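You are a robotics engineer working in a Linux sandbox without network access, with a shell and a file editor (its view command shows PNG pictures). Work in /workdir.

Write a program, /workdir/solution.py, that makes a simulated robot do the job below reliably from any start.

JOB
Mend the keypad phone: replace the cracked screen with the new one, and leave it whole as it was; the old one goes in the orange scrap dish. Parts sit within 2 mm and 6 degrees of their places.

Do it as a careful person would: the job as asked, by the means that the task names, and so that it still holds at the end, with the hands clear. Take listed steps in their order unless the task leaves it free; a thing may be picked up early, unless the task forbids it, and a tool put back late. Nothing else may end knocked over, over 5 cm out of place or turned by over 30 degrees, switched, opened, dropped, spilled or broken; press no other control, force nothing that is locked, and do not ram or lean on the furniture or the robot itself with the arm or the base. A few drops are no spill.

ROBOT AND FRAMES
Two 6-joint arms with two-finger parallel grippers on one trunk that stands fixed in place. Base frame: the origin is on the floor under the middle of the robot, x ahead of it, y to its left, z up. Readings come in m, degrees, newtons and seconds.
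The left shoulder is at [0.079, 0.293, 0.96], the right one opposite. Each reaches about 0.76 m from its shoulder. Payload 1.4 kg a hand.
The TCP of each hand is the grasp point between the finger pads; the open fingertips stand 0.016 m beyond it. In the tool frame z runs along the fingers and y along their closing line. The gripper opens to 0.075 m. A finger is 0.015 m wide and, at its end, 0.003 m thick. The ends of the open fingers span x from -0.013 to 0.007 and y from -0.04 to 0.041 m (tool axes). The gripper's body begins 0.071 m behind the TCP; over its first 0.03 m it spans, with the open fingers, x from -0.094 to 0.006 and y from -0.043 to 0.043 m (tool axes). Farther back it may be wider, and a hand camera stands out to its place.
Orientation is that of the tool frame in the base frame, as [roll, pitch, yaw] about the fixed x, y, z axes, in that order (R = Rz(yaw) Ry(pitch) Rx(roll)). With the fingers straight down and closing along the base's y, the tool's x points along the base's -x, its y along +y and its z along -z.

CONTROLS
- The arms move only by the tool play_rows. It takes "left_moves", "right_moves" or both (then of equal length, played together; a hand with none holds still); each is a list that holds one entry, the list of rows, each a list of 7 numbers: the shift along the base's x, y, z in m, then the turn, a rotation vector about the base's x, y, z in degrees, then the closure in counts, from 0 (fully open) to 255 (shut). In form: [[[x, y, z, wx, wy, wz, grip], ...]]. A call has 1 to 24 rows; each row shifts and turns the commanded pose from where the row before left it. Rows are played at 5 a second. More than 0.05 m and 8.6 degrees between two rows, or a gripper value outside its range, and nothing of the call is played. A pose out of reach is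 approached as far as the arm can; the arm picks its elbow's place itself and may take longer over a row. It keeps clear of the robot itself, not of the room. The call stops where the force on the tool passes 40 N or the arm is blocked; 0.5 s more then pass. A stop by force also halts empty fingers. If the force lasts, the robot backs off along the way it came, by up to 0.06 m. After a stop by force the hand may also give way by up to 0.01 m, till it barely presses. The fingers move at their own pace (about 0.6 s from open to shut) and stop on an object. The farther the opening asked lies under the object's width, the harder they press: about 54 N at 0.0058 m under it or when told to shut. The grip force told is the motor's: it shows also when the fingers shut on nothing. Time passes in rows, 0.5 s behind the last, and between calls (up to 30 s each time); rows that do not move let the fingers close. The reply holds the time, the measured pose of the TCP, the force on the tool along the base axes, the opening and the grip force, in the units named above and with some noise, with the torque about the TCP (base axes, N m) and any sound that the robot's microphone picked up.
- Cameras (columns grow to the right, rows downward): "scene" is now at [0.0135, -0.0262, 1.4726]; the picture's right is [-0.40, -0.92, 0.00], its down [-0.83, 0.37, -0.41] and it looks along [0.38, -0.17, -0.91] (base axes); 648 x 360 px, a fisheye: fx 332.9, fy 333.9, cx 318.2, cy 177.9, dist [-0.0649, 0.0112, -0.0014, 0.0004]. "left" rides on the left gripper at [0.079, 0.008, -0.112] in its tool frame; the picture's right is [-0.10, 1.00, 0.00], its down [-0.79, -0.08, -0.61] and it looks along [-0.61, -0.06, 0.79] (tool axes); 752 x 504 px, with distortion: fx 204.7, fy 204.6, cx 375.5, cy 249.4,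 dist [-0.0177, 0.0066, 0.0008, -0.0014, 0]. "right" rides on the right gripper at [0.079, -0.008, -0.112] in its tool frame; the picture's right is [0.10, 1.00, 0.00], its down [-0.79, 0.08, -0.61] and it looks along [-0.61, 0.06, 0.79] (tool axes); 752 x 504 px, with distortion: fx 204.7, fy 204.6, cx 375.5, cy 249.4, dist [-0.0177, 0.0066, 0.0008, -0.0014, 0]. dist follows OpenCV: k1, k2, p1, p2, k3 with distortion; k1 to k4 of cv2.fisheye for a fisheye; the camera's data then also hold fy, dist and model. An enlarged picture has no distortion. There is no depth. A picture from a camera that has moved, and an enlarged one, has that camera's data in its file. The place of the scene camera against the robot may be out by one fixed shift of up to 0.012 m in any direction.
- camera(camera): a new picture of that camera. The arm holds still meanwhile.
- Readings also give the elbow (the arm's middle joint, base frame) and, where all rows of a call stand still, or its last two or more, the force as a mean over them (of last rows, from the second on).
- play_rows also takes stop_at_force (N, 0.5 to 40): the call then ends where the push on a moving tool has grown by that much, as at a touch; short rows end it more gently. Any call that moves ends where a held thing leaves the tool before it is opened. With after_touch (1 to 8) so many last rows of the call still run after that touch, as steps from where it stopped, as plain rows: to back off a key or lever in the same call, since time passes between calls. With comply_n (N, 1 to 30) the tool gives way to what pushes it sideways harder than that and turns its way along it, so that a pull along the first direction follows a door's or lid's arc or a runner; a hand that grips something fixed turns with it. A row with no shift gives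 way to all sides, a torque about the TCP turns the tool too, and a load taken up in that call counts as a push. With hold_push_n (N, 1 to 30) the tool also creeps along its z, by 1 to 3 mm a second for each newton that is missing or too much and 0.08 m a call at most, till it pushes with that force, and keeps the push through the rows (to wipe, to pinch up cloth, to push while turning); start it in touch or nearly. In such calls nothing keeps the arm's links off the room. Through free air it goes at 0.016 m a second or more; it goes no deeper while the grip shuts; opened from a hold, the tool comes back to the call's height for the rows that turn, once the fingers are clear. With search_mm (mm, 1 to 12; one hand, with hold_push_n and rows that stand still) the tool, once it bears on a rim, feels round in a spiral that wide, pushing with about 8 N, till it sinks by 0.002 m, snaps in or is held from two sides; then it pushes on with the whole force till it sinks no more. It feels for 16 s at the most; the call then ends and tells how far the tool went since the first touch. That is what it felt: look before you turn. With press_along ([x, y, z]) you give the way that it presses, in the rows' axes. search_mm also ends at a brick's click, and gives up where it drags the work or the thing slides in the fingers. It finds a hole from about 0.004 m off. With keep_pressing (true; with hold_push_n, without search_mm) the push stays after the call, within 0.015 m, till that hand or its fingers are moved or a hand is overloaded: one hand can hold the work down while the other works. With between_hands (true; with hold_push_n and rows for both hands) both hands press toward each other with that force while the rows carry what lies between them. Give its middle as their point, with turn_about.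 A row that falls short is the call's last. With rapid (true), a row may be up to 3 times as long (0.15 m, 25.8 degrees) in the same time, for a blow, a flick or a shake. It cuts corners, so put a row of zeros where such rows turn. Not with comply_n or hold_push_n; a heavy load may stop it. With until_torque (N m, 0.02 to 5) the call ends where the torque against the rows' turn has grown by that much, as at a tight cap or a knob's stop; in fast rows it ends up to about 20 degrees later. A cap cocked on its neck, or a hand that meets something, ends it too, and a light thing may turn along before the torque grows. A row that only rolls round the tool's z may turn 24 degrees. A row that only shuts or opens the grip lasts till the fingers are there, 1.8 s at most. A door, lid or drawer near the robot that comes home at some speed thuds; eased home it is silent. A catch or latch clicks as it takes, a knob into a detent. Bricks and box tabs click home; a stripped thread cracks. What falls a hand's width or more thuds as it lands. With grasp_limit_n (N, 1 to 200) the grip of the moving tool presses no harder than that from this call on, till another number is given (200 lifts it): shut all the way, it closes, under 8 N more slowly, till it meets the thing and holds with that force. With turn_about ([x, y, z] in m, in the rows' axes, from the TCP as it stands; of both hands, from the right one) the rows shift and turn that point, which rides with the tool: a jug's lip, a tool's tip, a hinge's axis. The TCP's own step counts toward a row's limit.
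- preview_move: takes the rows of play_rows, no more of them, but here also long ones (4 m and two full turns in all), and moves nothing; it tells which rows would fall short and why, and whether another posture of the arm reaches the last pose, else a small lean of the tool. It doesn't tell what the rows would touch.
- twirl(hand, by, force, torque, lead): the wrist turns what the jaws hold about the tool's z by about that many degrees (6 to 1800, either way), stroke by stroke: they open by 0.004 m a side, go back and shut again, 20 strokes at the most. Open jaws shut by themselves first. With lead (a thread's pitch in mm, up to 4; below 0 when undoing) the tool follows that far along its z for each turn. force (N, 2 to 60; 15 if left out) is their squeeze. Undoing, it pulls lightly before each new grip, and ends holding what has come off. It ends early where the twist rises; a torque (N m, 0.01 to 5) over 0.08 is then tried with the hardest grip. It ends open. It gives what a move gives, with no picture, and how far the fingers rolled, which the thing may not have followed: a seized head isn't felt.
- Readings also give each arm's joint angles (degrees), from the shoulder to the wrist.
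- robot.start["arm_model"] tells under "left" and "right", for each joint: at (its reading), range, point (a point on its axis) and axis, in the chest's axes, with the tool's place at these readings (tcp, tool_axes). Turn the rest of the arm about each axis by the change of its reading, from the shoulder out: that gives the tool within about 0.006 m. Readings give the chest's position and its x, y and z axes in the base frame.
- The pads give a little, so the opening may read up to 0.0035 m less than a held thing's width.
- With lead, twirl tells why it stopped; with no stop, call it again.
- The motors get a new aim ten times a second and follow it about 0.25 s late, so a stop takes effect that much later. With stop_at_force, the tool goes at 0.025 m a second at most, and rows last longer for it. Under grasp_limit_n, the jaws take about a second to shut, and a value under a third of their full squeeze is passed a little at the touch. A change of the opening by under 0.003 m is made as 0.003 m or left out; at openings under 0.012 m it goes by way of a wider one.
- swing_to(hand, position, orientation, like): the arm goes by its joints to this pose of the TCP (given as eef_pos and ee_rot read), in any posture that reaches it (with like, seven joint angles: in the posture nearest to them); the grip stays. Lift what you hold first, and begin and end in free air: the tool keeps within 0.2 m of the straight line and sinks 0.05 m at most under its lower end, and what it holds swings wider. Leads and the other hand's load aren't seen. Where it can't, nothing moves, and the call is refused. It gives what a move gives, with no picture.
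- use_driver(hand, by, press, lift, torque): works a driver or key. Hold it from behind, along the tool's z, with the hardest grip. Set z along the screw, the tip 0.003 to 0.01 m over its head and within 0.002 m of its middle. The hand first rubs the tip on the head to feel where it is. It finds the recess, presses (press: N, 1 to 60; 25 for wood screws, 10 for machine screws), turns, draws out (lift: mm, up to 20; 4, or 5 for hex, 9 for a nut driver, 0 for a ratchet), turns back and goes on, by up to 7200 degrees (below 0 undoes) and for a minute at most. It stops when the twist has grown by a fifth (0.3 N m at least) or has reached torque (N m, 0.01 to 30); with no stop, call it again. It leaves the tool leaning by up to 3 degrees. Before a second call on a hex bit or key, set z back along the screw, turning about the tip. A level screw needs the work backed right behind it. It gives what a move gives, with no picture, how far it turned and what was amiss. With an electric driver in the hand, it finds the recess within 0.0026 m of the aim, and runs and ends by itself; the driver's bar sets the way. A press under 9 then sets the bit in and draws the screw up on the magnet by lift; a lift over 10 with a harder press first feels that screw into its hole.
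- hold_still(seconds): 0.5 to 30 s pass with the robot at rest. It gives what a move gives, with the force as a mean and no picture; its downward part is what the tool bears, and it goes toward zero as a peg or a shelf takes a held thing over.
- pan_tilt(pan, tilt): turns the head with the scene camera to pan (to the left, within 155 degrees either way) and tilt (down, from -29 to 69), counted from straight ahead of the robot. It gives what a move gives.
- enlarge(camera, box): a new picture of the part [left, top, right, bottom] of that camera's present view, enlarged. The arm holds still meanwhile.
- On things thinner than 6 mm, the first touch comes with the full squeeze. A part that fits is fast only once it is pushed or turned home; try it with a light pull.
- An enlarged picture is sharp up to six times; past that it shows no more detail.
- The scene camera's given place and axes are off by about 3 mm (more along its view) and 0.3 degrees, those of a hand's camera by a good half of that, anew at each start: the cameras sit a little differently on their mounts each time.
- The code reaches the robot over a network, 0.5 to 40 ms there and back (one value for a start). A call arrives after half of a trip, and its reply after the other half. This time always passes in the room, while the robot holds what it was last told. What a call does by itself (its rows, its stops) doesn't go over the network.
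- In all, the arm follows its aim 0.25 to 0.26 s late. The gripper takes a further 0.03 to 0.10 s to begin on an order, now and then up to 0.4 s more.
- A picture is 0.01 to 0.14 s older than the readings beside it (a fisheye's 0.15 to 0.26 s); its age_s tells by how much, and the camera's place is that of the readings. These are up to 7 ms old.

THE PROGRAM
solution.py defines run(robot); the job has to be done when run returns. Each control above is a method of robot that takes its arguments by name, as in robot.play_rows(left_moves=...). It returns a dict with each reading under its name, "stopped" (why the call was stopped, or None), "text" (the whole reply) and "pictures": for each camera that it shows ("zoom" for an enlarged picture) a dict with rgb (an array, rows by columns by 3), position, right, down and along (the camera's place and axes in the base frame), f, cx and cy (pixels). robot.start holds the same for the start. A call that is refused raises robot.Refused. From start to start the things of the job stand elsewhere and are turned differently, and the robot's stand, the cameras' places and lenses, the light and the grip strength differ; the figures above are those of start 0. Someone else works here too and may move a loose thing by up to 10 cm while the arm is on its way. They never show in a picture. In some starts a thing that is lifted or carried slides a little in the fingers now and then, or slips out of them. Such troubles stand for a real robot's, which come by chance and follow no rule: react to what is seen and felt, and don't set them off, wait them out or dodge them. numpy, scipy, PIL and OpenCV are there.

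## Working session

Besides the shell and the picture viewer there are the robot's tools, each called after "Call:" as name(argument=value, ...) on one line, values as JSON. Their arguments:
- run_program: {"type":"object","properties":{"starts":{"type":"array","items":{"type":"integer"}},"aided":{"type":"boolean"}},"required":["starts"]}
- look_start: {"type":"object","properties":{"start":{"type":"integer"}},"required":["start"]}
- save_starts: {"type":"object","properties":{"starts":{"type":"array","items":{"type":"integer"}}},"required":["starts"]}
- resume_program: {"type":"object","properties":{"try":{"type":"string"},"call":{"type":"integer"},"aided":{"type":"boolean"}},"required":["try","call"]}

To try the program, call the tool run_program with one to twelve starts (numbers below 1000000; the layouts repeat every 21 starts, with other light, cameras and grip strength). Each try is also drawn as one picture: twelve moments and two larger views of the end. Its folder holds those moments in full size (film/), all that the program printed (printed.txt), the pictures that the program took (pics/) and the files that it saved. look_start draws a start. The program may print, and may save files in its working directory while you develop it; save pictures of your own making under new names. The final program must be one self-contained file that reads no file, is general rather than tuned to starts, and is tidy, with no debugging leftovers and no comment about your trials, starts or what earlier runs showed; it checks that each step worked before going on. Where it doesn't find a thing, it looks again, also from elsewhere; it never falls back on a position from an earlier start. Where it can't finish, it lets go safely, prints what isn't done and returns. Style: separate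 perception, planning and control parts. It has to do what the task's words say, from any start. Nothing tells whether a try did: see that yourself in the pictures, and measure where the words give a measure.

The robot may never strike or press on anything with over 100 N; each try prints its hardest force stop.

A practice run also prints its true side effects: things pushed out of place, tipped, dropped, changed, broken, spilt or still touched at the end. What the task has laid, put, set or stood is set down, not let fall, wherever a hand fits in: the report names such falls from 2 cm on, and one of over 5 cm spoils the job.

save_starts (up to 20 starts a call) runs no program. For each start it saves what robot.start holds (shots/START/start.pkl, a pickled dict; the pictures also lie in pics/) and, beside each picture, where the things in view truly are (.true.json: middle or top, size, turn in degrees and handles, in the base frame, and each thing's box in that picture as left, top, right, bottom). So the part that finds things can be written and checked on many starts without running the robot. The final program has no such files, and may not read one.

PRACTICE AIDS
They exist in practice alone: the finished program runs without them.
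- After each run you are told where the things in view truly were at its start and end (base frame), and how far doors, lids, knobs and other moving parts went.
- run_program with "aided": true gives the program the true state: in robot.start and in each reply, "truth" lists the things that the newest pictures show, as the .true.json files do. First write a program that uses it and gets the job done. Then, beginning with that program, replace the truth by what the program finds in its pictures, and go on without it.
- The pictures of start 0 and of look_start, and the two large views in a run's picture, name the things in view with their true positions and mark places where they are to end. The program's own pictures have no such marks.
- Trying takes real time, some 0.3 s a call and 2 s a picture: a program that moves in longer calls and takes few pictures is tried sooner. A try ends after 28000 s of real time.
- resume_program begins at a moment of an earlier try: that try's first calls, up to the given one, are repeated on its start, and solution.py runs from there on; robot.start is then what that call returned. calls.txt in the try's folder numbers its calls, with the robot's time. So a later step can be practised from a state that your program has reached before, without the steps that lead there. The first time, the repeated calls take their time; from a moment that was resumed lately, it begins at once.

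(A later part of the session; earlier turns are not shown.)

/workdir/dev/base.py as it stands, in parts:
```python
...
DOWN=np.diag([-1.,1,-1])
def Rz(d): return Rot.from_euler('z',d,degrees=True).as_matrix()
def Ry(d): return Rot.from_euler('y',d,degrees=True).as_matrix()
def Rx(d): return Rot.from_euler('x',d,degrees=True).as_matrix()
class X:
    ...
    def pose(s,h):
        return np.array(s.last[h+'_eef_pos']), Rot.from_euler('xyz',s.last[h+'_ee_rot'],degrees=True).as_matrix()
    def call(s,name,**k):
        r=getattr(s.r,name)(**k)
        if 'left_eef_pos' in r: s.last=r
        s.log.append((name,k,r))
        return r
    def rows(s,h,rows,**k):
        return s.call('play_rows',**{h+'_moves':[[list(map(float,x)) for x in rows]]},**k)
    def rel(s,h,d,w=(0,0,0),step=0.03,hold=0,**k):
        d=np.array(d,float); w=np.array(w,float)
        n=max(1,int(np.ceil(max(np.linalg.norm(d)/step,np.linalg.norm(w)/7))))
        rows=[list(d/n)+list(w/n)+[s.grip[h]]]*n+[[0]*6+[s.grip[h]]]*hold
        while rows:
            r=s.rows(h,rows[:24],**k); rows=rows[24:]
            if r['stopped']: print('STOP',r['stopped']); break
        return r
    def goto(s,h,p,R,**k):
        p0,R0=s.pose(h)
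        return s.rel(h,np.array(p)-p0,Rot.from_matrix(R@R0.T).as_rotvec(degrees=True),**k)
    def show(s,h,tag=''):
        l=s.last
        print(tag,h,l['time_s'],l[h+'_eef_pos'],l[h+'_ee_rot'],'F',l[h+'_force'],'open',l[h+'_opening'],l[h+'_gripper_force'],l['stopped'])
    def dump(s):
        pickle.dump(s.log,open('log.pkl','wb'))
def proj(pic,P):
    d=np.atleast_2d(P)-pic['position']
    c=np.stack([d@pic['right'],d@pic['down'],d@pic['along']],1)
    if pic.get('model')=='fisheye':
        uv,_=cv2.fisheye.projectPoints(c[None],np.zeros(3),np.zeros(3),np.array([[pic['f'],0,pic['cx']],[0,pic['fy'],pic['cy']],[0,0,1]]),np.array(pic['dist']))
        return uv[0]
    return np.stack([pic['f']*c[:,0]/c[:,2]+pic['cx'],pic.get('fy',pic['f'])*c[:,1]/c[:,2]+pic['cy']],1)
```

Call:
run_program(starts=[0], aided=true)

```text
start 0: the program ran to its end; ended at 15 s after 20 calls; force stops 0; side effects: none; picture: runs/003_start0/film.png
truly, at the start (base frame, m): new screen middle [0.539, 0.177, 0.766], turned -92.0 degrees; keypad middle [0.488, 0.1, 0.786], turned -90.0 degrees; front cover middle [0.515, 0.1, 0.784], turned -90.0 degrees; cracked screen middle [0.542, 0.1, 0.783], turned -90.0 degrees; orange scrap dish top [0.515, -0.026, 0.754], turned -92.0 degrees; scrap dish middle [0.515, -0.026, 0.76], turned -92.0 degrees; screen rest middle [0.483, 0.213, 0.757], turned -92.0 degrees
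truly, at the end (base frame, m): new screen middle [0.539, 0.177, 0.766], turned -92.0 degrees; keypad middle [0.488, 0.1, 0.786], turned -90.0 degrees; screen frame middle [0.515, 0.1, 0.783], turned -90.0 degrees; front cover middle [0.515, 0.1, 0.784], turned -90.0 degrees; cracked screen middle [0.542, 0.1, 0.783], turned -90.0 degrees; orange scrap dish top [0.515, -0.026, 0.754], turned -92.0 degrees; screen rest middle [0.483, 0.213, 0.757], turned -92.0 degrees; kitchen scale tare button middle [0.634, 0.165, 0.769], slid to -0.0 (shut 0.0, open 0.002); kitchen scale middle [0.72, 0.22, 0.759], turned -90.0 degrees; scrap dish middle [0.515, -0.026, 0.76], turned -92.0 degrees; good parts tub middle [0.91, 0.25, 0.77], turned -90.0 degrees; scrap parts tub middle [0.91, 0.125, 0.77], turned -90.0 degrees
truly, parts that move: kitchen scale tare button slides from 0 (shut) to 2 (open) mm: -0 at the start, -0 to -0 on the way, -0 at the end
5, 0.77], 'size': [0.107, 0.077, 0.04], 'yaw': -90.0, 'tilt': 0, 'foot_top_z': [0.75, 0.79]}]
3.46 times; it has an f, cx and cy of its own {'position': array([0.4722, 0.0405, 0.9468]), 'right': array([-0.7265,  0.6869,  0.0199]), 'down': array([0.5518, 0.5659, 0.6126]), 'along': array([ 0.4095,  0.456 , -0.7902]), 'f': 707.9, 'cx': 348.6, 'cy': 428.3, 'age_s': 0.117, 'rgb': (503, 752, 3)}
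 left 15.1 [0.5038, 0.2083, 0.8412] [-178.4, -0.2, -179.8] F [-0.4, -0.8, 0.5] open 0.0751 0.0 None
[{'name': 'new screen', 'centre': [0.539, 0.177, 0.766], 'size': [0.034, 0.044, 0.004], 'yaw': -92.0, 'tilt': 0, 'foot_top_z': [0.764, 0.768]}, {'name': 'keypad', 'centre': [0.488, 0.1, 0.786], 'size': [0.039, 0.049, 0.007], 'yaw': -90.0, 'tilt': 0, 'foot_top_z': [0.783, 0.79]}, {'name': 'screen frame', 'centre': [0.515, 0.1, 0.783], 'size': [0.044, 0.108, 0.006], 'yaw': -90.0, 'tilt': 0, 'foot_top_z': [0.78, 0.787]}, {'name': 'front cover', 'centre': [0.515, 0.1, 0.784], 'size': [0.048, 0.112, 0.008], 'yaw': -90.0, 'tilt': 0, 'foot_top_z': [0.78, 0.789]}, {'name': 'cracked screen', 'centre': [0.542, 0.1, 0.783], 'size': [0.034, 0.044, 0.004], 'yaw': -90.0, 'tilt': 0, 'foot_top_z': [0.781, 0.785]}, {'name': 'orange scrap dish', 'top': [0.515, -0.026, 0.754], 'size': [0.066, 0.08], 'yaw': -92.0}, {'name': 'screen rest', 'centre': [0.483, 0.213, 0.757], 'size': [0.13, 0.19, 0.014], 'yaw': -92.0, 'tilt': 0, 'foot_top_z': [0.75, 0.764]}, {'name': 'kitchen scale tare button', 'centre': [0.634, 0.165, 0.769], 'handles': [[0.634, 0.165, 0.771]], 'moves': 'slides', 'axis': [0.0, 0.0, -1.0], 'now': -0.0, 'shut_open': [0.0, 0.002]}, {'name': 'kitchen scale', 'centre': [0.72, 0.22, 0.759], 'size': [0.17, 0.22, 0.018], 'yaw': -90.0, 'tilt': 0, 'foot_top_z': [0.75, 0.768]}, {'name': 'scrap dish', 'centre': [0.515, -0.026, 0.76], 'size': [0.075, 0.09, 0.02], 'yaw': -92.0, 'tilt': 0, 'foot_top_z': [0.75, 0.77]}, {'name': 'good parts tub', 'centre': [0.91, 0.25, 0.77], 'size': [0.107, 0.077, 0.04], 'yaw': -90.0, 'tilt': 0, 'foot_top_z': [0.75, 0.79]}, {'name': 'scrap parts tub', 'centre': [0.91, 0.125, 0.77], 'size': [0.107, 0.077, 0.04], 'yaw': -90.0, 'tilt': 0, 'foot_top_z': [0.75, 0.79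]}]
2.38 times; it has an f, cx and cy of its own {'position': array([0.4255, 0.2187, 0.9537]), 'right': array([ 0.0947,  0.9951, -0.026 ]), 'down': array([ 0.7889, -0.0592,  0.6116]), 'along': array([ 0.6071, -0.0784, -0.7907]), 'f': 487.8, 'cx': 363.6, 'cy': 444.4, 'age_s': 0.107, 'rgb': (503, 752, 3)}
```

```bash
cd /workdir/runs/003_start0; ls -R . | head -80; cat calls.txt; cut -c1-300 printed.txt | head -120
```

```text
.:
calls.txt
film
film.png
log.pkl
pics
printed.txt
solution.py

./film:
00_0s.png
01_0s.png
02_3s.png
03_3s.png
04_3s.png
05_3s.png
06_11s.png
07_11s.png
08_11s.png
09_11s.png
10_15s.png
11_15s.png

./pics:
000_left.json
000_left.png
000_right.json
000_right.png
000_scene.json
000_scene.png
003_scene.json
003_scene.png
004_zoom.json
004_zoom.png
005_zoom.json
005_zoom.png
007_left.json
007_left.png
008_zoom.json
008_zoom.png
010_left.json
010_left.png
011_zoom.json
011_zoom.png
014_left.json
014_left.png
015_zoom.json
015_zoom.png
017_left.json
017_left.png
018_zoom.json
018_zoom.png
020_left.json
020_left.png
021_zoom.json
021_zoom.png
1 2.0 s play_rows
2 3.4 s pan_tilt
3 3.4 s camera
4 3.4 s enlarge
5 3.5 s enlarge
6 6.5 s play_rows
7 6.5 s camera
8 6.5 s enlarge
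9 7.4 s play_rows
10 7.4 s camera
11 7.5 s enlarge
12 11.0 s play_rows
13 11.0 s camera
14 11.0 s enlarge
15 12.6 s play_rows
16 12.6 s camera
17 12.6 s enlarge
18 15.1 s play_rows
19 15.1 s camera
20 15.1 s enlarge
[{'name': 'new screen', 'centre': [0.539, 0.177, 0.766], 'size': [0.034, 0.044, 0.004], 'yaw': -92.0, 'tilt': 0, 'foot_top_z': [0.764, 0.768]}, {'name': 'keypad', 'centre': [0.488, 0.1, 0.786], 'size': [0.039, 0.049, 0.007], 'yaw': -90.0, 'tilt': 0, 'foot_top_z': [0.783, 0.79]}, {'name': 'front cove
time_s: 2.0
left_eef_pos: [0.2631, 0.2035, 1.0343]
left_ee_rot: [-179.7, -0.4, 179.9]
left_force: [-0.4, 0.2, 0.0]
left_torque: [0.0, -0.01, 0.01]
left_opening: 0.0751
left_gripper_force: 0.1
left_joint angles: [21.0, -0.2, 0.0, 92.5, 88.0, 89.6, 20.9]
left_elbow: [0.078, 0.293, 1.2241]
right_eef_pos: [0.2771, -0.2346, 1.0066]
right_ee_rot: [179.8, 1.2, -179.9]
right_force: [1.8, 1.7, 0.0]
right_torque: [-0.07, -0.01, -0.08]
right_opening: 0.0751
right_gripper_force: 0.0
right_joint angles: [14.2, -1.5, 0.0, 99.9, 80.4, 90.1, 14.1]
right_elbow: [0.0722, -0.2971, 1.2239]
right joints allow a turn about the tool's z of: [110.0, -140.0]
chest position: [-0.0, -0.0, 0.9599]
chest axes: [[1.0, 0.0, 0.0], [0.0, 1.0, 0.0], [0.0, 0.0, 1.0]]
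head pan, tilt: [-23.8, 65.5]
dict_keys(['stopped', 'text', 'time_s', 'left_eef_pos', 'left_ee_rot', 'left_force', 'left_torque', 'left_opening', 'left_gripper_force', 'left_joint angles', 'left_elbow', 'right_eef_pos', 'right_ee_rot', 'right_force', 'right_torque', 'right_opening', 'right_gripper_force', 'right_joint angles', '
time_s: 3.4
left_eef_pos: [0.2631, 0.2035, 1.0343]
left_ee_rot: [-179.7, -0.4, 179.9]
left_force: [0.6, 0.6, -0.2]
left_torque: [-0.02, 0.05, -0.02]
left_opening: 0.0751
left_gripper_force: 0.1
left_joint angles: [21.0, -0.2, 0.0, 92.5, 88.0, 89.6, 20.9]
left_elbow: [0.078, 0.293, 1.2241]
right_eef_pos: [0.2772, -0.2345, 1.0065]
right_ee_rot: [179.9, 1.3, -179.9]
right_force: [1.1, 0.2, 0.5]
right_torque: [-0.06, -0.04, 0.0]
right_opening: 0.0751
right_gripper_force: 0.1
right_joint angles: [14.2, -1.5, 0.0, 99.9, 80.4, 90.2, 14.1]
right_elbow: [0.0731, -0.2969, 1.2239]
chest position: [-0.0, -0.0, 0.9599]
chest axes: [[1.0, 0.0, 0.0], [0.0, 1.0, 0.0], [0.0, 0.0, 1.0]]
head pan, tilt: [12.1, 55.1]
taken
4.50 times; it has an f, cx and cy of its own {'position': array([0.0311, 0.0165, 1.4857]), 'right': array([ 0.2091, -0.9779,  0.    ]), 'down': array([-0.802 , -0.1714, -0.5722]), 'along': array([ 0.5596,  0.1196, -0.8201]), 'f': 1498.4, 'cx': 344.0, 'cy': 337.5, 'age_s': 0.183, 'rgb': (648, 648, 3
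7.26 times; it has an f, cx and cy of its own
 left 6.5 [0.493, 0.1083, 0.837] [179.6, -2.1, 179.8] F [-0.4, 1.1, 1.4] open 0.0751 0.1 None
[{'name': 'new screen', 'centre': [0.539, 0.177, 0.766], 'size': [0.034, 0.044, 0.004], 'yaw': -92.0, 'tilt': 0, 'foot_top_z': [0.764, 0.768]}, {'name': 'keypad', 'centre': [0.488, 0.1, 0.786], 'size': [0.039, 0.049, 0.007], 'yaw': -90.0, 'tilt': 0, 'foot_top_z': [0.783, 0.79]}, {'name': 'screen fra
3.47 times; it has an f, cx and cy of its own {'position': array([0.4185, 0.1151, 0.9522]), 'right': array([0.101 , 0.9949, 0.0059]), 'down': array([ 0.8089, -0.0856,  0.5817]), 'along': array([ 0.5792, -0.054 , -0.8134]), 'f': 710.7, 'cx': 401.5, 'cy': 323.6, 'age_s': 0.113, 'rgb': (503, 752, 3)}
 left 7.4 [0.4963, 0.1085, 0.8387] [-179.9, -1.0, 173.9] F [3.7, -0.9, -1.1] open 0.0751 0.0 None
[{'name': 'new screen', 'centre': [0.539, 0.177, 0.766], 'size': [0.034, 0.044, 0.004], 'yaw': -92.0, 'tilt': 0, 'foot_top_z': [0.764, 0.768]}, {'name': 'keypad', 'centre': [0.488, 0.1, 0.786], 'size': [0.039, 0.049, 0.007], 'yaw': -90.0, 'tilt': 0, 'foot_top_z': [0.783, 0.79]}, {'name': 'screen fra
3.47 times; it has an f, cx and cy of its own {'position': array([0.4207, 0.124 , 0.9522]), 'right': array([ 0.2027,  0.9792, -0.0023]), 'down': array([ 0.7834, -0.1608,  0.6005]), 'along': array([ 0.5876, -0.1235, -0.7997]), 'f': 710.7, 'cx': 390.9, 'cy': 337.5, 'age_s': 0.105, 'rgb': (503, 752, 3)
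 left 11.0 [0.5069, 0.1, 0.8216] [178.2, 1.6, -100.9] F [-3.0, 1.2, -1.9] open 0.0751 0.0 None
[{'name': 'new screen', 'centre': [0.539, 0.177, 0.766], 'size': [0.034, 0.044, 0.004], 'yaw': -92.0, 'tilt': 0, 'foot_top_z': [0.764, 0.768]}, {'name': 'keypad', 'centre': [0.488, 0.1, 0.786], 'size': [0.039, 0.049, 0.007], 'yaw': -90.0, 'tilt': 0, 'foot_top_z': [0.783, 0.79]}, {'name': 'screen fra
3.47 times; it has an f, cx and cy of its own {'position': array([0.4872, 0.0199, 0.9321]), 'right': array([-0.9583,  0.2838,  0.0341]), 'down': array([0.2406, 0.7367, 0.6319]), 'along': array([ 0.1543,  0.6137, -0.7743]), 'f': 709.9, 'cx': 415.4, 'cy': 372.5, 'age_s': 0.093, 'rgb': (503, 752, 3)}
 left 12.6 [0.5249, 0.0996, 0.8349] [179.0, 0.1, -127.8] F [2.0, -0.5, -1.0] open 0.0751 0.0 None
[{'name': 'new screen', 'centre': [0.539, 0.177, 0.766], 'size': [0.034, 0.044, 0.004], 'yaw': -92.0, 'tilt': 0, 'foot_top_z': [0.764, 0.768]}, {'name': 'keypad', 'centre': [0.488, 0.1, 0.786], 'size': [0.039, 0.049, 0.007], 'yaw': -90.0, 'tilt': 0, 'foot_top_z': [0.783, 0.79]}, {'name': 'screen fra
3.46 times; it has an f, cx and cy of its own {'position': array([0.4722, 0.0405, 0.9468]), 'right': array([-0.7265,  0.6869,  0.0199]), 'down': array([0.5518, 0.5659, 0.6126]), 'along': array([ 0.4095,  0.456 , -0.7902]), 'f': 707.9, 'cx': 348.6, 'cy': 428.3, 'age_s': 0.117, 'rgb': (503, 752, 3)}
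 left 15.1 [0.5038, 0.2083, 0.8412] [-178.4, -0.2, -179.8] F [-0.4, -0.8, 0.5] open 0.0751 0.0 None
[{'name': 'new screen', 'centre': [0.539, 0.177, 0.766], 'size': [0.034, 0.044, 0.004], 'yaw': -92.0, 'tilt': 0, 'foot_top_z': [0.764, 0.768]}, {'name': 'keypad', 'centre': [0.488, 0.1, 0.786], 'size': [0.039, 0.049, 0.007], 'yaw': -90.0, 'tilt': 0, 'foot_top_z': [0.783, 0.79]}, {'name': 'screen fra
2.38 times; it has an f, cx and cy of its own {'position': array([0.4255, 0.2187, 0.9537]), 'right': array([ 0.0947,  0.9951, -0.026 ]), 'down': array([ 0.7889, -0.0592,  0.6116]), 'along': array([ 0.6071, -0.0784, -0.7907]), 'f': 487.8, 'cx': 363.6, 'cy': 444.4, 'age_s': 0.107, 'rgb': (503, 752, 3)
```

View /workdir/runs/003_start0/film.png

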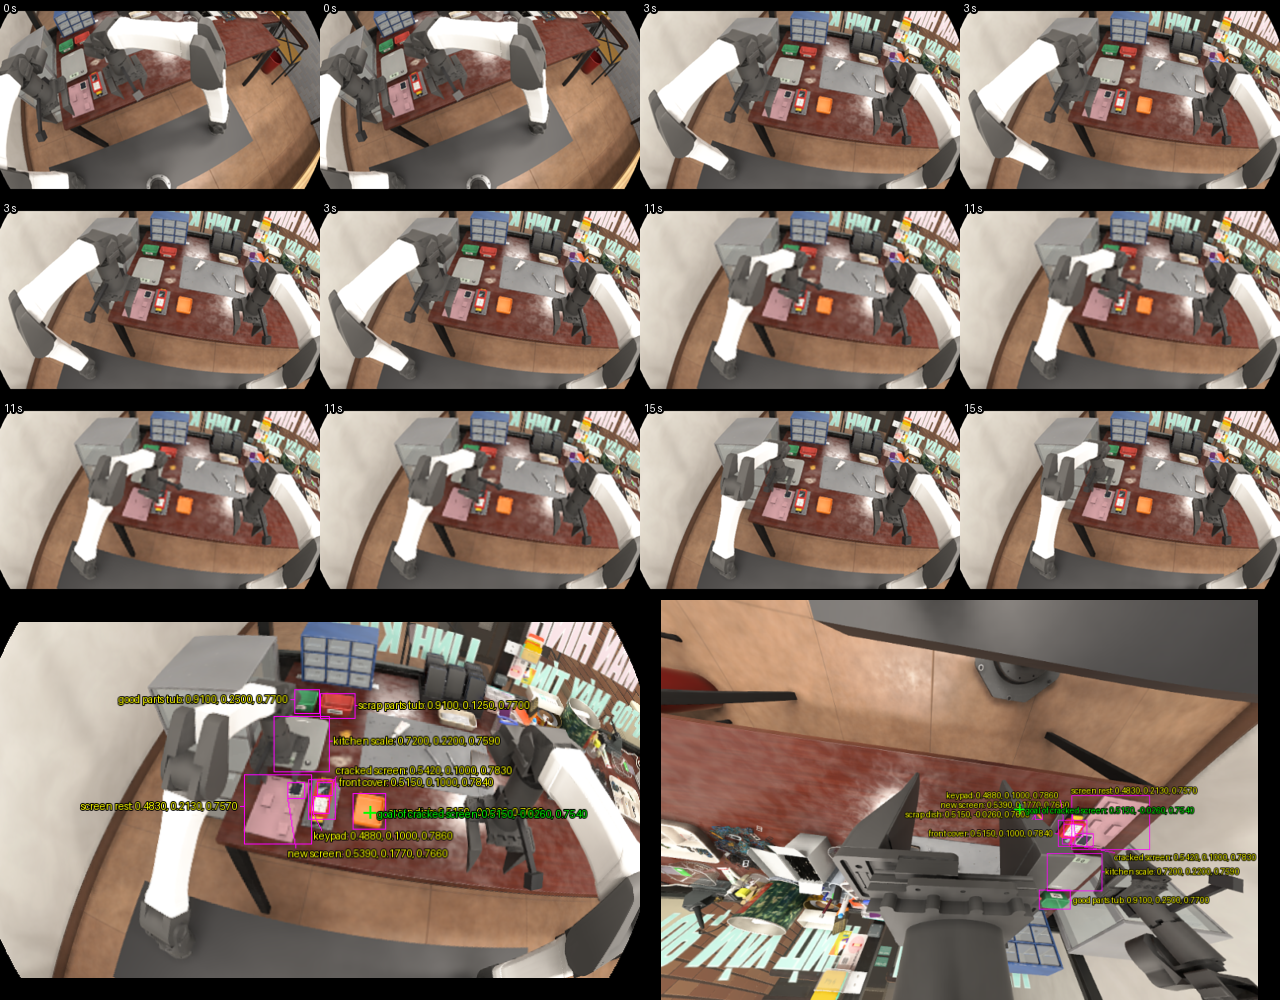

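```bash
cd /workdir/runs/003_start0; python3 -c "
import pickle
L=pickle.load(open('log.pkl','rb'))
for n,k,r in L:
    if n=='play_rows':
        print(len(list(k.values())[0][0]),list(k.values())[0][0][0]); print([l for l in r['text'].split('\n') if not l.startswith(('right_','chest','head'))]); print(r.keys())
"
```

```text
7 [0.0, -0.028571428571428574, 0.004285714285714286, 0.0, 0.0, 0.0, 0.0]
['time_s: 2.0', 'left_eef_pos: [0.2631, 0.2035, 1.0343]', 'left_ee_rot: [-179.7, -0.4, 179.9]', 'left_force: [-0.4, 0.2, 0.0]', 'left_torque: [0.0, -0.01, 0.01]', 'left_opening: 0.0751', 'left_gripper_force: 0.1', 'left_joint angles: [21.0, -0.2, 0.0, 92.5, 88.0, 89.6, 20.9]', 'left_elbow: [0.078, 0.293, 1.2241]', "right joints allow a turn about the tool's z of: [110.0, -140.0]"]
dict_keys(['stopped', 'text', 'time_s', 'left_eef_pos', 'left_ee_rot', 'left_force', 'left_torque', 'left_opening', 'left_gripper_force', 'left_joint angles', 'left_elbow', 'right_eef_pos', 'right_ee_rot', 'right_force', 'right_torque', 'right_opening', 'right_gripper_force', 'right_joint angles', 'right_elbow', "right joints allow a turn about the tool's z of", 'chest position', 'chest axes', 'head pan, tilt', 'truth', 'pictures'])
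14 [0.02099166666666667, -0.008624999999999999, -0.017025000000000002, 0.02497080329371015, -0.033355065155594936, 0.008246013986002271, 0.0]
['time_s: 6.5', 'left_eef_pos: [0.493, 0.1083, 0.837]', 'left_ee_rot: [179.6, -2.1, 179.8]', 'left_force: [-0.4, 1.1, 1.4]', 'left_torque: [0.01, 0.04, -0.01]', 'left_opening: 0.0751', 'left_gripper_force: 0.1', 'left_joint angles: [21.8, 75.9, 0.0, 16.1, 90.1, 89.7, 21.6]', 'left_elbow: [0.3159, 0.197, 1.0239]', 'left hand out of reach, approached as far as the arm can: row 12 (row 12: joint 4 at its end (1 is at the shoulder); short by 0.02 m and 0.0 degrees)', "left joints allow a turn about the tool's z of: [10.0, -90.0]"]
dict_keys(['stopped', 'text', 'time_s', 'left_eef_pos', 'left_ee_rot', 'left_force', 'left_torque', 'left_opening', 'left_gripper_force', 'left_joint angles', 'left_elbow', 'left hand out of reach, approached as far as the arm can', 'right_eef_pos', 'right_ee_rot', 'right_force', 'right_torque', 'right_opening', 'right_gripper_force', 'right_joint angles', 'right_elbow', "left joints allow a turn about the tool's z of", 'chest position', 'chest axes', 'head pan, tilt', 'truth', 'pictures'])
14 [0.001833333333333335, -0.0006916666666666656, -0.0005833333333333338, -0.15004962816225095, -0.12201526365861132, -6.648564116406824, 0.0]
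['time_s: 7.4', 'left_eef_pos: [0.4963, 0.1085, 0.8387]', 'left_ee_rot: [-179.9, -1.0, 173.9]', 'left_force: [3.7, -0.9, -1.1]', 'left_torque: [0.03, 0.08, 0.05]', 'left_opening: 0.0751', 'left_gripper_force: 0.0', 'left_joint angles: [22.1, 74.8, 0.0, 17.8, 88.3, 89.6, 16.0]', 'left_elbow: [0.315, 0.196, 1.0291]', 'left hand out of reach, approached as far as the arm can: row 2 (row 2: joint 4 at its end (1 is at the shoulder); short by 0.004 m and 7.0 degrees)', "left joints allow a turn about the tool's z of: [140.0, -100.0]"]
dict_keys(['stopped', 'text', 'time_s', 'left_eef_pos', 'left_ee_rot', 'left_force', 'left_torque', 'left_opening', 'left_gripper_force', 'left_joint angles', 'left_elbow', 'left hand out of reach, approached as far as the arm can', 'right_eef_pos', 'right_ee_rot', 'right_force', 'right_torque', 'right_opening', 'right_gripper_force', 'right_joint angles', 'right_elbow', "left joints allow a turn about the tool's z of", 'chest position', 'chest axes', 'head pan, tilt', 'truth', 'pictures'])
15 [0.001053846153846153, -0.0006538461538461534, -0.0006692307692307724, 0.057661154966597114, -0.0625734039372201, 6.622826092128931, 0.0]
['time_s: 11.0', 'left_eef_pos: [0.5069, 0.1, 0.8216]', 'left_ee_rot: [178.2, 1.6, -100.9]', 'left_force: [-3.0, 1.2, -1.9]', 'left_mean force: [4.61, -1.38, -1.45]', 'left_torque: [-0.04, 0.05, -0.03]', 'left_opening: 0.0751', 'left_gripper_force: 0.0', 'left_joint angles: [19.4, 56.9, 0.0, 56.3, 68.8, 91.3, 98.6]', 'left_elbow: [0.287, 0.2201, 1.1039]', "left joints allow a turn about the tool's z of: [50.0, -10.0]"]
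dict_keys(['stopped', 'text', 'time_s', 'left_eef_pos', 'left_ee_rot', 'left_force', 'left_mean force', 'left_torque', 'left_opening', 'left_gripper_force', 'left_joint angles', 'left_elbow', 'right_eef_pos', 'right_ee_rot', 'right_force', 'right_mean force', 'right_torque', 'right_opening', 'right_gripper_force', 'right_joint angles', 'right_elbow', "left joints allow a turn about the tool's z of", 'chest position', 'chest axes', 'head pan, tilt', 'truth', 'pictures'])
14 [0.004425000000000003, 0.0, 0.002366666666666665, -0.21741345056677683, 0.007907778510762895, -6.592724483591598, 0.0]
['time_s: 12.6', 'left_eef_pos: [0.5249, 0.0996, 0.8349]', 'left_ee_rot: [179.0, 0.1, -127.8]', 'left_force: [2.0, -0.5, -1.0]', 'left_torque: [0.06, 0.03, -0.01]', 'left_opening: 0.0751', 'left_gripper_force: 0.0', 'left_joint angles: [18.7, 75.3, 0.0, 17.5, 88.2, 90.4, 70.9]', 'left_elbow: [0.3211, 0.211, 1.0271]', 'left hand out of reach, approached as far as the arm can: row 5 (row 5: joint 4 at its end (1 is at the shoulder); short by 0.006 m and 6.0 degrees)', "left joints allow a turn about the tool's z of: [0.0, -40.0]"]
dict_keys(['stopped', 'text', 'time_s', 'left_eef_pos', 'left_ee_rot', 'left_force', 'left_torque', 'left_opening', 'left_gripper_force', 'left_joint angles', 'left_elbow', 'left hand out of reach, approached as far as the arm can', 'right_eef_pos', 'right_ee_rot', 'right_force', 'right_torque', 'right_opening', 'right_gripper_force', 'right_joint angles', 'right_elbow', "left joints allow a turn about the tool's z of", 'chest position', 'chest axes', 'head pan, tilt', 'truth', 'pictures'])
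10 [-0.003112500000000004, 0.0138, 0.0006374999999999992, -0.12192580745491276, -0.04531848836473283, -6.524937020432629, 0.0]
['time_s: 15.1', 'left_eef_pos: [0.5038, 0.2083, 0.8412]', 'left_ee_rot: [-178.4, -0.2, -179.8]', 'left_force: [-0.4, -0.8, 0.5]', 'left_mean force: [1.53, -0.44, -1.47]', 'left_torque: [0.01, -0.01, 0.01]', 'left_opening: 0.0751', 'left_gripper_force: 0.0', 'left_joint angles: [10.1, 58.2, 0.0, 49.6, 72.1, 88.4, 10.3]', 'left_elbow: [0.3009, 0.2569, 1.0988]', "left joints allow a turn about the tool's z of: [130.0, -110.0]"]
dict_keys(['stopped', 'text', 'time_s', 'left_eef_pos', 'left_ee_rot', 'left_force', 'left_mean force', 'left_torque', 'left_opening', 'left_gripper_force', 'left_joint angles', 'left_elbow', 'right_eef_pos', 'right_ee_rot', 'right_force', 'right_mean force', 'right_torque', 'right_opening', 'right_gripper_force', 'right_joint angles', 'right_elbow', "left joints allow a turn about the tool's z of", 'chest position', 'chest axes', 'head pan, tilt', 'truth', 'pictures'])
```

View /workdir/runs/003_start0/pics/004_zoom.png

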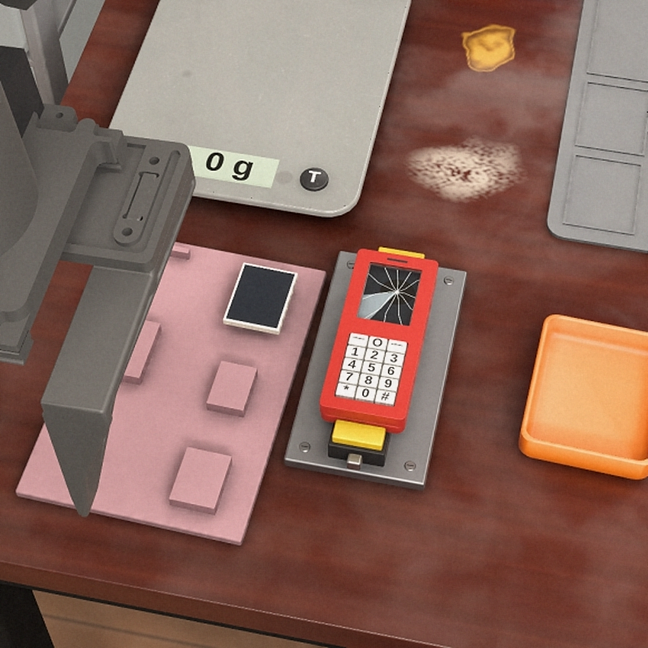

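View /workdir/runs/003_start0/pics/008_zoom.png

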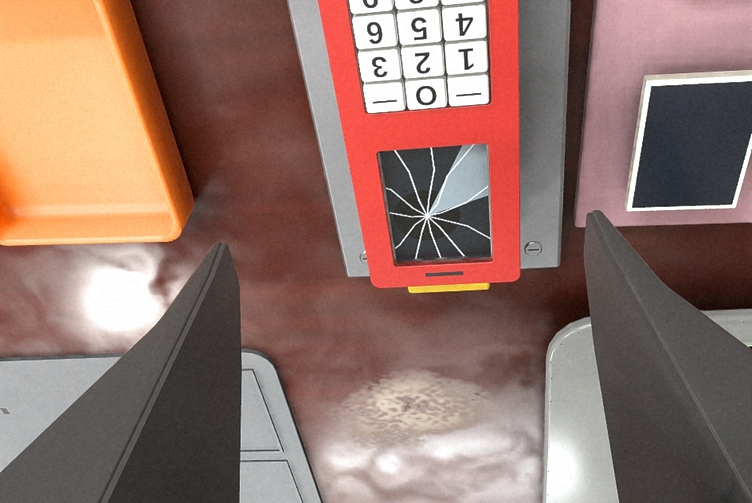

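View /workdir/runs/003_start0/pics/015_zoom.png

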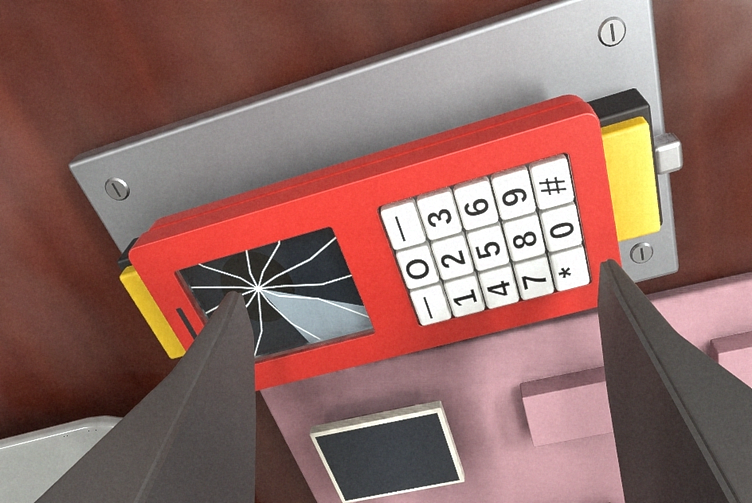

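View /workdir/runs/003_start0/pics/021_zoom.png

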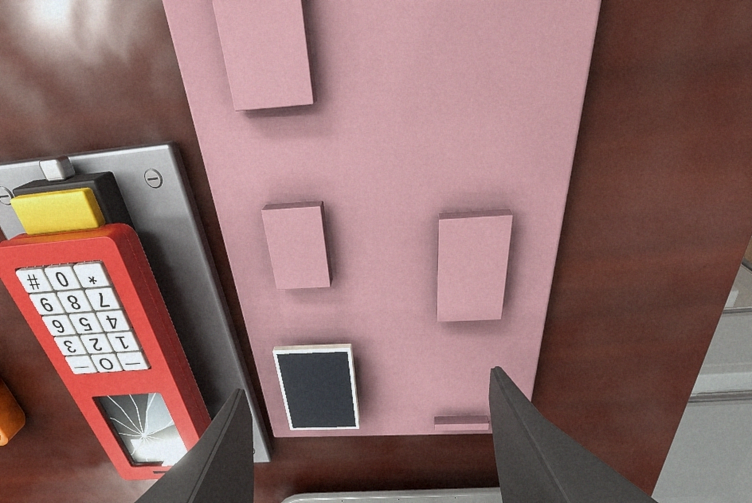

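```bash
cd /workdir; cat > dev/kin.py <<'EOF'
import numpy as np, pickle, json
from scipy.spatial.transform import Rotation as Rot
from scipy.optimize import least_squares
class Kin:
    def __init__(s,start,h):
        m=start['arm_model'][h]; s.idx=[i for i in range(7) if np.linalg.norm(m['axis'][i])>0.5]
        C=np.array(start['chest axes']).T; c=np.array(start['chest position'])
        s.at=np.array(m['at'])[s.idx]; s.rng=np.array(m['range'])[s.idx]
        s.pt=np.array(m['point'])[s.idx]@C.T+c; ax=np.array(m['axis'])[s.idx]@C.T; s.ax=ax/np.linalg.norm(ax,axis=1)[:,None]
        s.tcp=C@np.array(m['tcp'])+c; s.R=Rot.from_matrix(C@np.array(m['tool_axes']).T).as_matrix()
    def fk(s,q):
        R=np.eye(3); t=np.zeros(3); J=[]; 
        for a,p,d in zip(s.ax,s.pt,np.radians(np.array(q)-s.at)):
            J.append((R@a,R@p+t))
            Q=Rot.from_rotvec(a*d).as_matrix()
            t=t+R@(p-Q@p); R=R@Q
        p=R@s.tcp+t
        return p,R@s.R,np.array([np.r_[np.cross(a,p-o),a] for a,o in J]).T
    def ik(s,p,R,q0=None):
        q=np.array(s.at if q0 is None else q0,float)
        for i in range(60):
            pp,RR,J=s.fk(q)
            e=np.r_[p-pp,Rot.from_matrix(R@RR.T).as_rotvec()]
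            W=np.array([1,1,1,.2,.2,.2])
            if np.linalg.norm(e*W)<1e-5: break
            Jw=J*W[:,None]
            dq=np.linalg.solve(Jw.T@Jw+1e-4*np.eye(6),Jw.T@(e*W))
            q=np.clip(q+np.clip(np.degrees(dq),-15,15),s.rng[:,0],s.rng[:,1])
        return q,np.linalg.norm(e*W)
EOF
cat > dev/t1.py <<'EOF'
import sys; sys.path.insert(0,'dev')
from base import *; from kin import *
for sidx in range(20):
    st=pickle.load(open(f'shots/{sidx}/start.pkl','rb'))
    d={}
    for c in ['scene','left','right']:
        for t in json.load(open(f'shots/{sidx}/pics/000_{c}.true.json'))['things']: d[t['name']]=t
    K={h:Kin(st,h) for h in ['left','right']}
    def mint(h,p,yaw=0):
        for t in range(0,70,2):
            ok=True
            for dz in (0,0.04):
                q,e=K[h].ik(np.array(p)+[0,0,dz],Rz(yaw)@Ry(-t)@DOWN)
                ok&= e<1e-4 and q[2]>25 and q[3]<83
            if ok: return t
    c=np.array(d['front cover']['centre'])+[0,0,0.012]; ns=np.array(d['new screen']['centre'])+[0,0,.012]; ds=np.array(d['scrap dish']['centre'])+[0,0,.012]
    az=np.degrees(np.arctan2(ds[1]-.3,ds[0]-.06))
    print(sidx,c[:2],'cover',mint('left',c),'screen',mint('left',c+[.027,0,0]),'new',mint('left',ns,d['new screen']['yaw']+90),'dish',mint('left',ds,az),'| right: screen',mint('right',c+[.027,0,0]),'dish',mint('right',ds), st['pictures']['left']['dist'],st['pictures']['left']['cx'])
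EOF
python3 dev/t1.py
```

```text
0 [0.515 0.1  ] cover 6 screen 12 new 4 dish 20 | right: screen 44 dish 14 [-0.0177  0.0066  0.0008 -0.0014  0.    ] 375.5
1 [0.415 0.1  ] cover 0 screen 0 new 0 dish 0 | right: screen 22 dish 0 [-0.0177  0.0066  0.0008 -0.0014  0.    ] 375.5
2 [0.415 0.   ] cover 0 screen 2 new 0 dish 18 | right: screen 2 dish 0 [-0.0177  0.0066  0.0008 -0.0014  0.    ] 375.5
3 [0.465 0.15 ] cover 0 screen 0 new 0 dish 0 | right: screen 46 dish 12 [-0.0177  0.0066  0.0008 -0.0014  0.    ] 375.5
4 [0.515 0.15 ] cover 2 screen 8 new 4 dish 18 | right: screen 58 dish 28 [-0.0177  0.0066  0.0008 -0.0014  0.    ] 375.5
5 [0.515 0.05 ] cover 12 screen 18 new 0 dish 22 | right: screen 34 dish 0 [-0.0177  0.0066  0.0008 -0.0014  0.    ] 375.5
6 [0.515 0.15 ] cover 2 screen 8 new 0 dish 20 | right: screen 58 dish 6 [-0.0177  0.0066  0.0008 -0.0014  0.    ] 375.5
7 [0.565 0.15 ] cover 14 screen 20 new 10 dish 2 | right: screen None dish 12 [-0.0177  0.0066  0.0008 -0.0014  0.    ] 375.5
8 [0.415 0.1  ] cover 0 screen 0 new 0 dish 0 | right: screen 22 dish 0 [-0.0177  0.0066  0.0008 -0.0014  0.    ] 375.5
9 [0.515 0.05 ] cover 12 screen 18 new 8 dish 36 | right: screen 34 dish 16 [-0.0177  0.0066  0.0008 -0.0014  0.    ] 375.5
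10 [0.465 0.   ] cover 6 screen 14 new 0 dish 30 | right: screen 14 dish 0 [-0.0177  0.0066  0.0008 -0.0014  0.    ] 375.5
11 [0.515 0.05 ] cover 12 screen 18 new 4 dish 36 | right: screen 34 dish 0 [-0.0177  0.0066  0.0008 -0.0014  0.    ] 375.5
12 [0.415 0.1  ] cover 0 screen 0 new 0 dish 0 | right: screen 22 dish 0 [-0.0177  0.0066  0.0008 -0.0014  0.    ] 375.5
13 [0.515 0.1  ] cover 6 screen 12 new 4 dish 20 | right: screen 44 dish 12 [-0.0177  0.0066  0.0008 -0.0014  0.    ] 375.5
14 [0.465 0.05 ] cover 0 screen 6 new 0 dish 10 | right: screen 22 dish 0 [-0.0177  0.0066  0.0008 -0.0014  0.    ] 375.5
15 [0.465 0.   ] cover 6 screen 14 new 0 dish 34 | right: screen 14 dish 0 [-0.0177  0.0066  0.0008 -0.0014  0.    ] 375.5
16 [0.515 0.05 ] cover 12 screen 18 new 6 dish 20 | right: screen 34 dish 0 [-0.0177  0.0066  0.0008 -0.0014  0.    ] 375.5
17 [0.465 0.   ] cover 6 screen 14 new 0 dish 40 | right: screen 14 dish 0 [-0.0177  0.0066  0.0008 -0.0014  0.    ] 375.5
18 [0.515 0.1  ] cover 6 screen 12 new 4 dish 32 | right: screen 44 dish 20 [-0.0177  0.0066  0.0008 -0.0014  0.    ] 375.5
19 [ 0.415 -0.05 ] cover 4 screen 10 new 0 dish 42 | right: screen 0 dish 0 [-0.0177  0.0066  0.0008 -0.0014  0.    ] 375.5
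```

```bash
cd /workdir; cat >> dev/base.py <<'EOF'
def zoom_at(x,h,pic,Q,hw):
    u,v=proj(pic,Q)[0]
    hh=hw*504/752
    u=np.clip(u,hw,751-hw); v=np.clip(v,hh,503-hh)
    return x.call('enlarge',camera=h,box=[int(u-hw),int(v-hh),int(u+hw),int(v+hh)])
def campic(x,h):
    p,R=x.pose(h); sg=1 if h=='left' else -1
    return dict(position=p+R@[0.079,0.008*sg,-0.112],right=R@[-.1*sg,.995,0],down=R@[-.79,-.08*sg,-.61],along=R@[-.61,-.06*sg,.79],f=204.7,cx=375.5,cy=249.4)
EOF
cat dev/base.py > solution.py; cat >> solution.py <<'EOF'
def run(robot):
    x=X(robot)
    P=np.array([0.415,0.0,0.784]); M=np.array([0.386,0.162,0.757])
    x.rel('right',[0,-0.2,0.0]); x.rel('left',[0,0.2,0.0])
    r=x.call('pan_tilt',pan=10,tilt=62)
    r=x.call('camera',camera='scene'); pic=r['pictures']['scene']
    for Q,hw in ((P,35),(M,50)):
        u,v=proj(pic,Q)[0]
        r=x.call('enlarge',camera='scene',box=[int(u-hw),int(v-hw),int(u+hw),int(v+hw)])
    def view(h,Q,yaw,tilt,dist,hw,roll=0):
        R=Rz(yaw)@Ry(-tilt)@Rx(roll)@DOWN
        p=Q+R@(-np.array([0.079,0.008 if h=='left' else -0.008,-0.112])-dist*np.array([-.61+0.0,-.06 if h=='left' else .06,.79]))
        if p[2]<0.825: print('low',p); p[2]=0.825
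        x.goto(h,p,R,hold=2); x.show(h,str((p,yaw,tilt)))
        zoom_at(x,h,campic(x,h),Q,hw)
    view('left',M,0,-15,0.26,130)
    view('left',M,0,0,0.24,130)
    view('left',M,-70,0,0.24,130)
    view('left',M,50,0,0.24,130)
    view('left',P,0,0,0.2,100)
    view('left',P,0,20,0.22,80)
    view('left',P,-45,10,0.22,80)
    view('left',P,-90,0,0.21,90)
    view('left',P,-90,30,0.25,75)
    view('left',P,-130,10,0.22,80)
    view('left',P,-60,0,0.22,80)
    x.goto('left',[0.35,0.1,0.9],DOWN,hold=2); x.show('left')
    for i in range(3):
        x.rows('left',[[0]*7]); x.show('left','zero')
    for ax in range(3):
        for sg in (1,1,1,1,1,1,-1,-1,-1,-1,-1,-1):
            d=[0,0,0]; d[ax]=0.001*sg
            x.rows('left',[d+[0]*4]); x.show('left',str(d))
    x.goto('left',[0.3,0.25,0.95],DOWN,hold=2)
    view('right',P,90,0,0.21,90)
    view('right',P,90,35,0.25,75)
    view('right',P,45,20,0.22,80)
    x.dump()
EOF
```

```text
(no output)
```

Call:
run_program(starts=[2])

```text
start 2: the program ran to its end; ended at 75 s after 75 calls; force stops 0; side effects: none; picture: runs/004_start2/film.png
truly, at the start (base frame, m): new screen middle [0.446, 0.132, 0.766], turned -86.0 degrees; keypad middle [0.388, 0.0, 0.786], turned -90.0 degrees; front cover middle [0.415, 0.0, 0.784], turned -90.0 degrees; cracked screen middle [0.442, 0.0, 0.783], turned -90.0 degrees; orange scrap dish top [0.334, -0.184, 0.754], turned -124.0 degrees; screen rest middle [0.386, 0.162, 0.757], turned -86.0 degrees; scrap dish middle [0.334, -0.184, 0.76], turned -124.0 degrees; kitchen scale tare button middle [0.534, 0.065, 0.769], slid to -0.0 (shut 0.0, open 0.002); kitchen scale middle [0.62, 0.12, 0.759], turned -90.0 degrees
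truly, at the end (base frame, m): new screen middle [0.446, 0.132, 0.766], turned -86.0 degrees; keypad middle [0.388, 0.0, 0.786], turned -90.0 degrees; screen frame middle [0.415, 0.0, 0.783], turned -90.0 degrees; front cover middle [0.415, 0.0, 0.784], turned -90.0 degrees; cracked screen middle [0.442, 0.0, 0.783], turned -90.0 degrees; orange scrap dish top [0.334, -0.184, 0.754], turned -124.0 degrees; scrap dish middle [0.334, -0.184, 0.76], turned -124.0 degrees; kitchen scale tare button middle [0.534, 0.065, 0.769], slid to -0.0 (shut 0.0, open 0.002); screen rest middle [0.386, 0.162, 0.757], turned -86.0 degrees; kitchen scale middle [0.62, 0.12, 0.759], turned -90.0 degrees; glue cap middle [0.704, -0.175, 0.763], turned -122.0 degrees; precision screwdriver middle [0.641, -0.317, 0.758], turned -57.0 degrees; silicone work mat middle [0.678, -0.302, 0.751], turned -90.0 degrees; glue tube middle [0.753, -0.198, 0.763], turned -123.0 degrees; tweezers middle [0.635, -0.381, 0.757], turned 22.0 degrees; tweezer leg middle [0.641, -0.382, 0.757], turned to -0.0 degrees (shut 0.0, open 3.0)
truly, parts that move: kitchen scale tare button slides from 0 (shut) to 2 (open) mm: -0 at the start, -0 to -0 on the way, -0 at the end; tweezer leg turns from 0 (shut) to 3 (open) degrees: -0 at the start, -0 to -0 on the way, -0 at the end
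.9] F [7.3, -4.0, 0.5] open 0.075 0.1 None
[0, -0.001, 0] left 52.6 [0.3482, 0.1038, 0.901] [179.5, -0.4, 180.0] F [1.1, -0.7, -1.3] open 0.075 0.0 None
[0, -0.001, 0] left 53.3 [0.3481, 0.1035, 0.9009] [179.5, -0.4, 179.9] F [-0.7, 0.5, -0.6] open 0.075 0.2 None
[0, -0.001, 0] left 54.0 [0.3491, 0.1022, 0.9019] [179.6, -0.2, 179.9] F [-1.5, 0.7, 0.3] open 0.075 0.0 None
[0, -0.001, 0] left 54.8 [0.3491, 0.1022, 0.9019] [179.6, -0.2, 179.9] F [-1.0, -0.1, -0.3] open 0.075 0.1 None
[0, -0.001, 0] left 55.5 [0.3498, 0.1021, 0.9023] [179.7, -0.1, -179.9] F [-5.0, 3.1, -2.0] open 0.075 0.0 None
[0, -0.001, 0] left 56.2 [0.3501, 0.1001, 0.9032] [179.8, 0.1, 180.0] F [-1.6, 0.8, -0.9] open 0.075 0.0 None
[0, 0, 0.001] left 56.9 [0.3501, 0.1002, 0.9034] [179.8, 0.1, 180.0] F [-1.8, 0.3, 0.0] open 0.075 0.1 None
[0, 0, 0.001] left 57.7 [0.3502, 0.1002, 0.9034] [179.8, 0.1, 180.0] F [-1.8, 1.6, -1.0] open 0.075 0.2 None
[0, 0, 0.001] left 58.4 [0.3502, 0.1002, 0.9034] [179.8, 0.1, 180.0] F [-1.4, 1.3, -1.1] open 0.075 0.0 None
[0, 0, 0.001] left 59.1 [0.3507, 0.0991, 0.9054] [179.9, 0.2, 180.0] F [-1.3, 1.0, -0.5] open 0.075 0.0 None
[0, 0, 0.001] left 59.9 [0.3507, 0.099, 0.9062] [179.9, 0.2, 180.0] F [-1.2, 1.7, -0.4] open 0.075 0.1 None
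[0, 0, 0.001] left 60.6 [0.3508, 0.0989, 0.9071] [179.9, 0.2, 180.0] F [-1.2, 1.2, -0.7] open 0.075 0.0 None
[0, 0, -0.001] left 61.3 [0.351, 0.0983, 0.9068] [179.9, 0.3, 180.0] F [1.1, 0.8, 0.4] open 0.075 0.1 None
[0, 0, -0.001] left 62.0 [0.35, 0.0988, 0.9057] [179.8, 0.1, -180.0] F [0.5, 0.0, 0.7] open 0.075 0.2 None
[0, 0, -0.001] left 62.8 [0.3503, 0.099, 0.9055] [179.8, 0.1, -180.0] F [-2.1, 1.3, 0.4] open 0.075 0.0 None
[0, 0, -0.001] left 63.5 [0.3508, 0.0987, 0.9055] [179.9, 0.3, 180.0] F [-0.4, -0.4, 0.1] open 0.075 0.1 None
[0, 0, -0.001] left 64.2 [0.3501, 0.0992, 0.9044] [179.8, 0.1, -180.0] F [1.1, -0.6, -0.6] open 0.075 0.0 None
[0, 0, -0.001] left 65.0 [0.35, 0.0992, 0.9044] [179.8, 0.1, -180.0] F [-0.2, 0.0, 0.5] open 0.075 0.1 None
(array([ 0.4196, -0.0491,  0.8379]), 90, 0) right 70.6 [0.4155, -0.0544, 0.8414] [179.8, 0.4, -90.4] F [-1.7, -2.7, 0.1] open 0.075 0.0 None
low [ 0.422  -0.1092  0.8119]
(array([ 0.422 , -0.1092,  0.825 ]), 90, 35) right 72.6 [0.4231, -0.1073, 0.8204] [179.6, 34.3, -90.1] F [1.4, 0.2, -0.9] open 0.075 0.0 None
low [ 0.3671 -0.0553  0.8232]
(array([ 0.3671, -0.0553,  0.825 ]), 45, 20) right 75.0 [0.3706, -0.0527, 0.8301] [-179.8, 20.9, -134.4] F [0.2, -0.4, -0.1] open 0.075 0.1 None
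```

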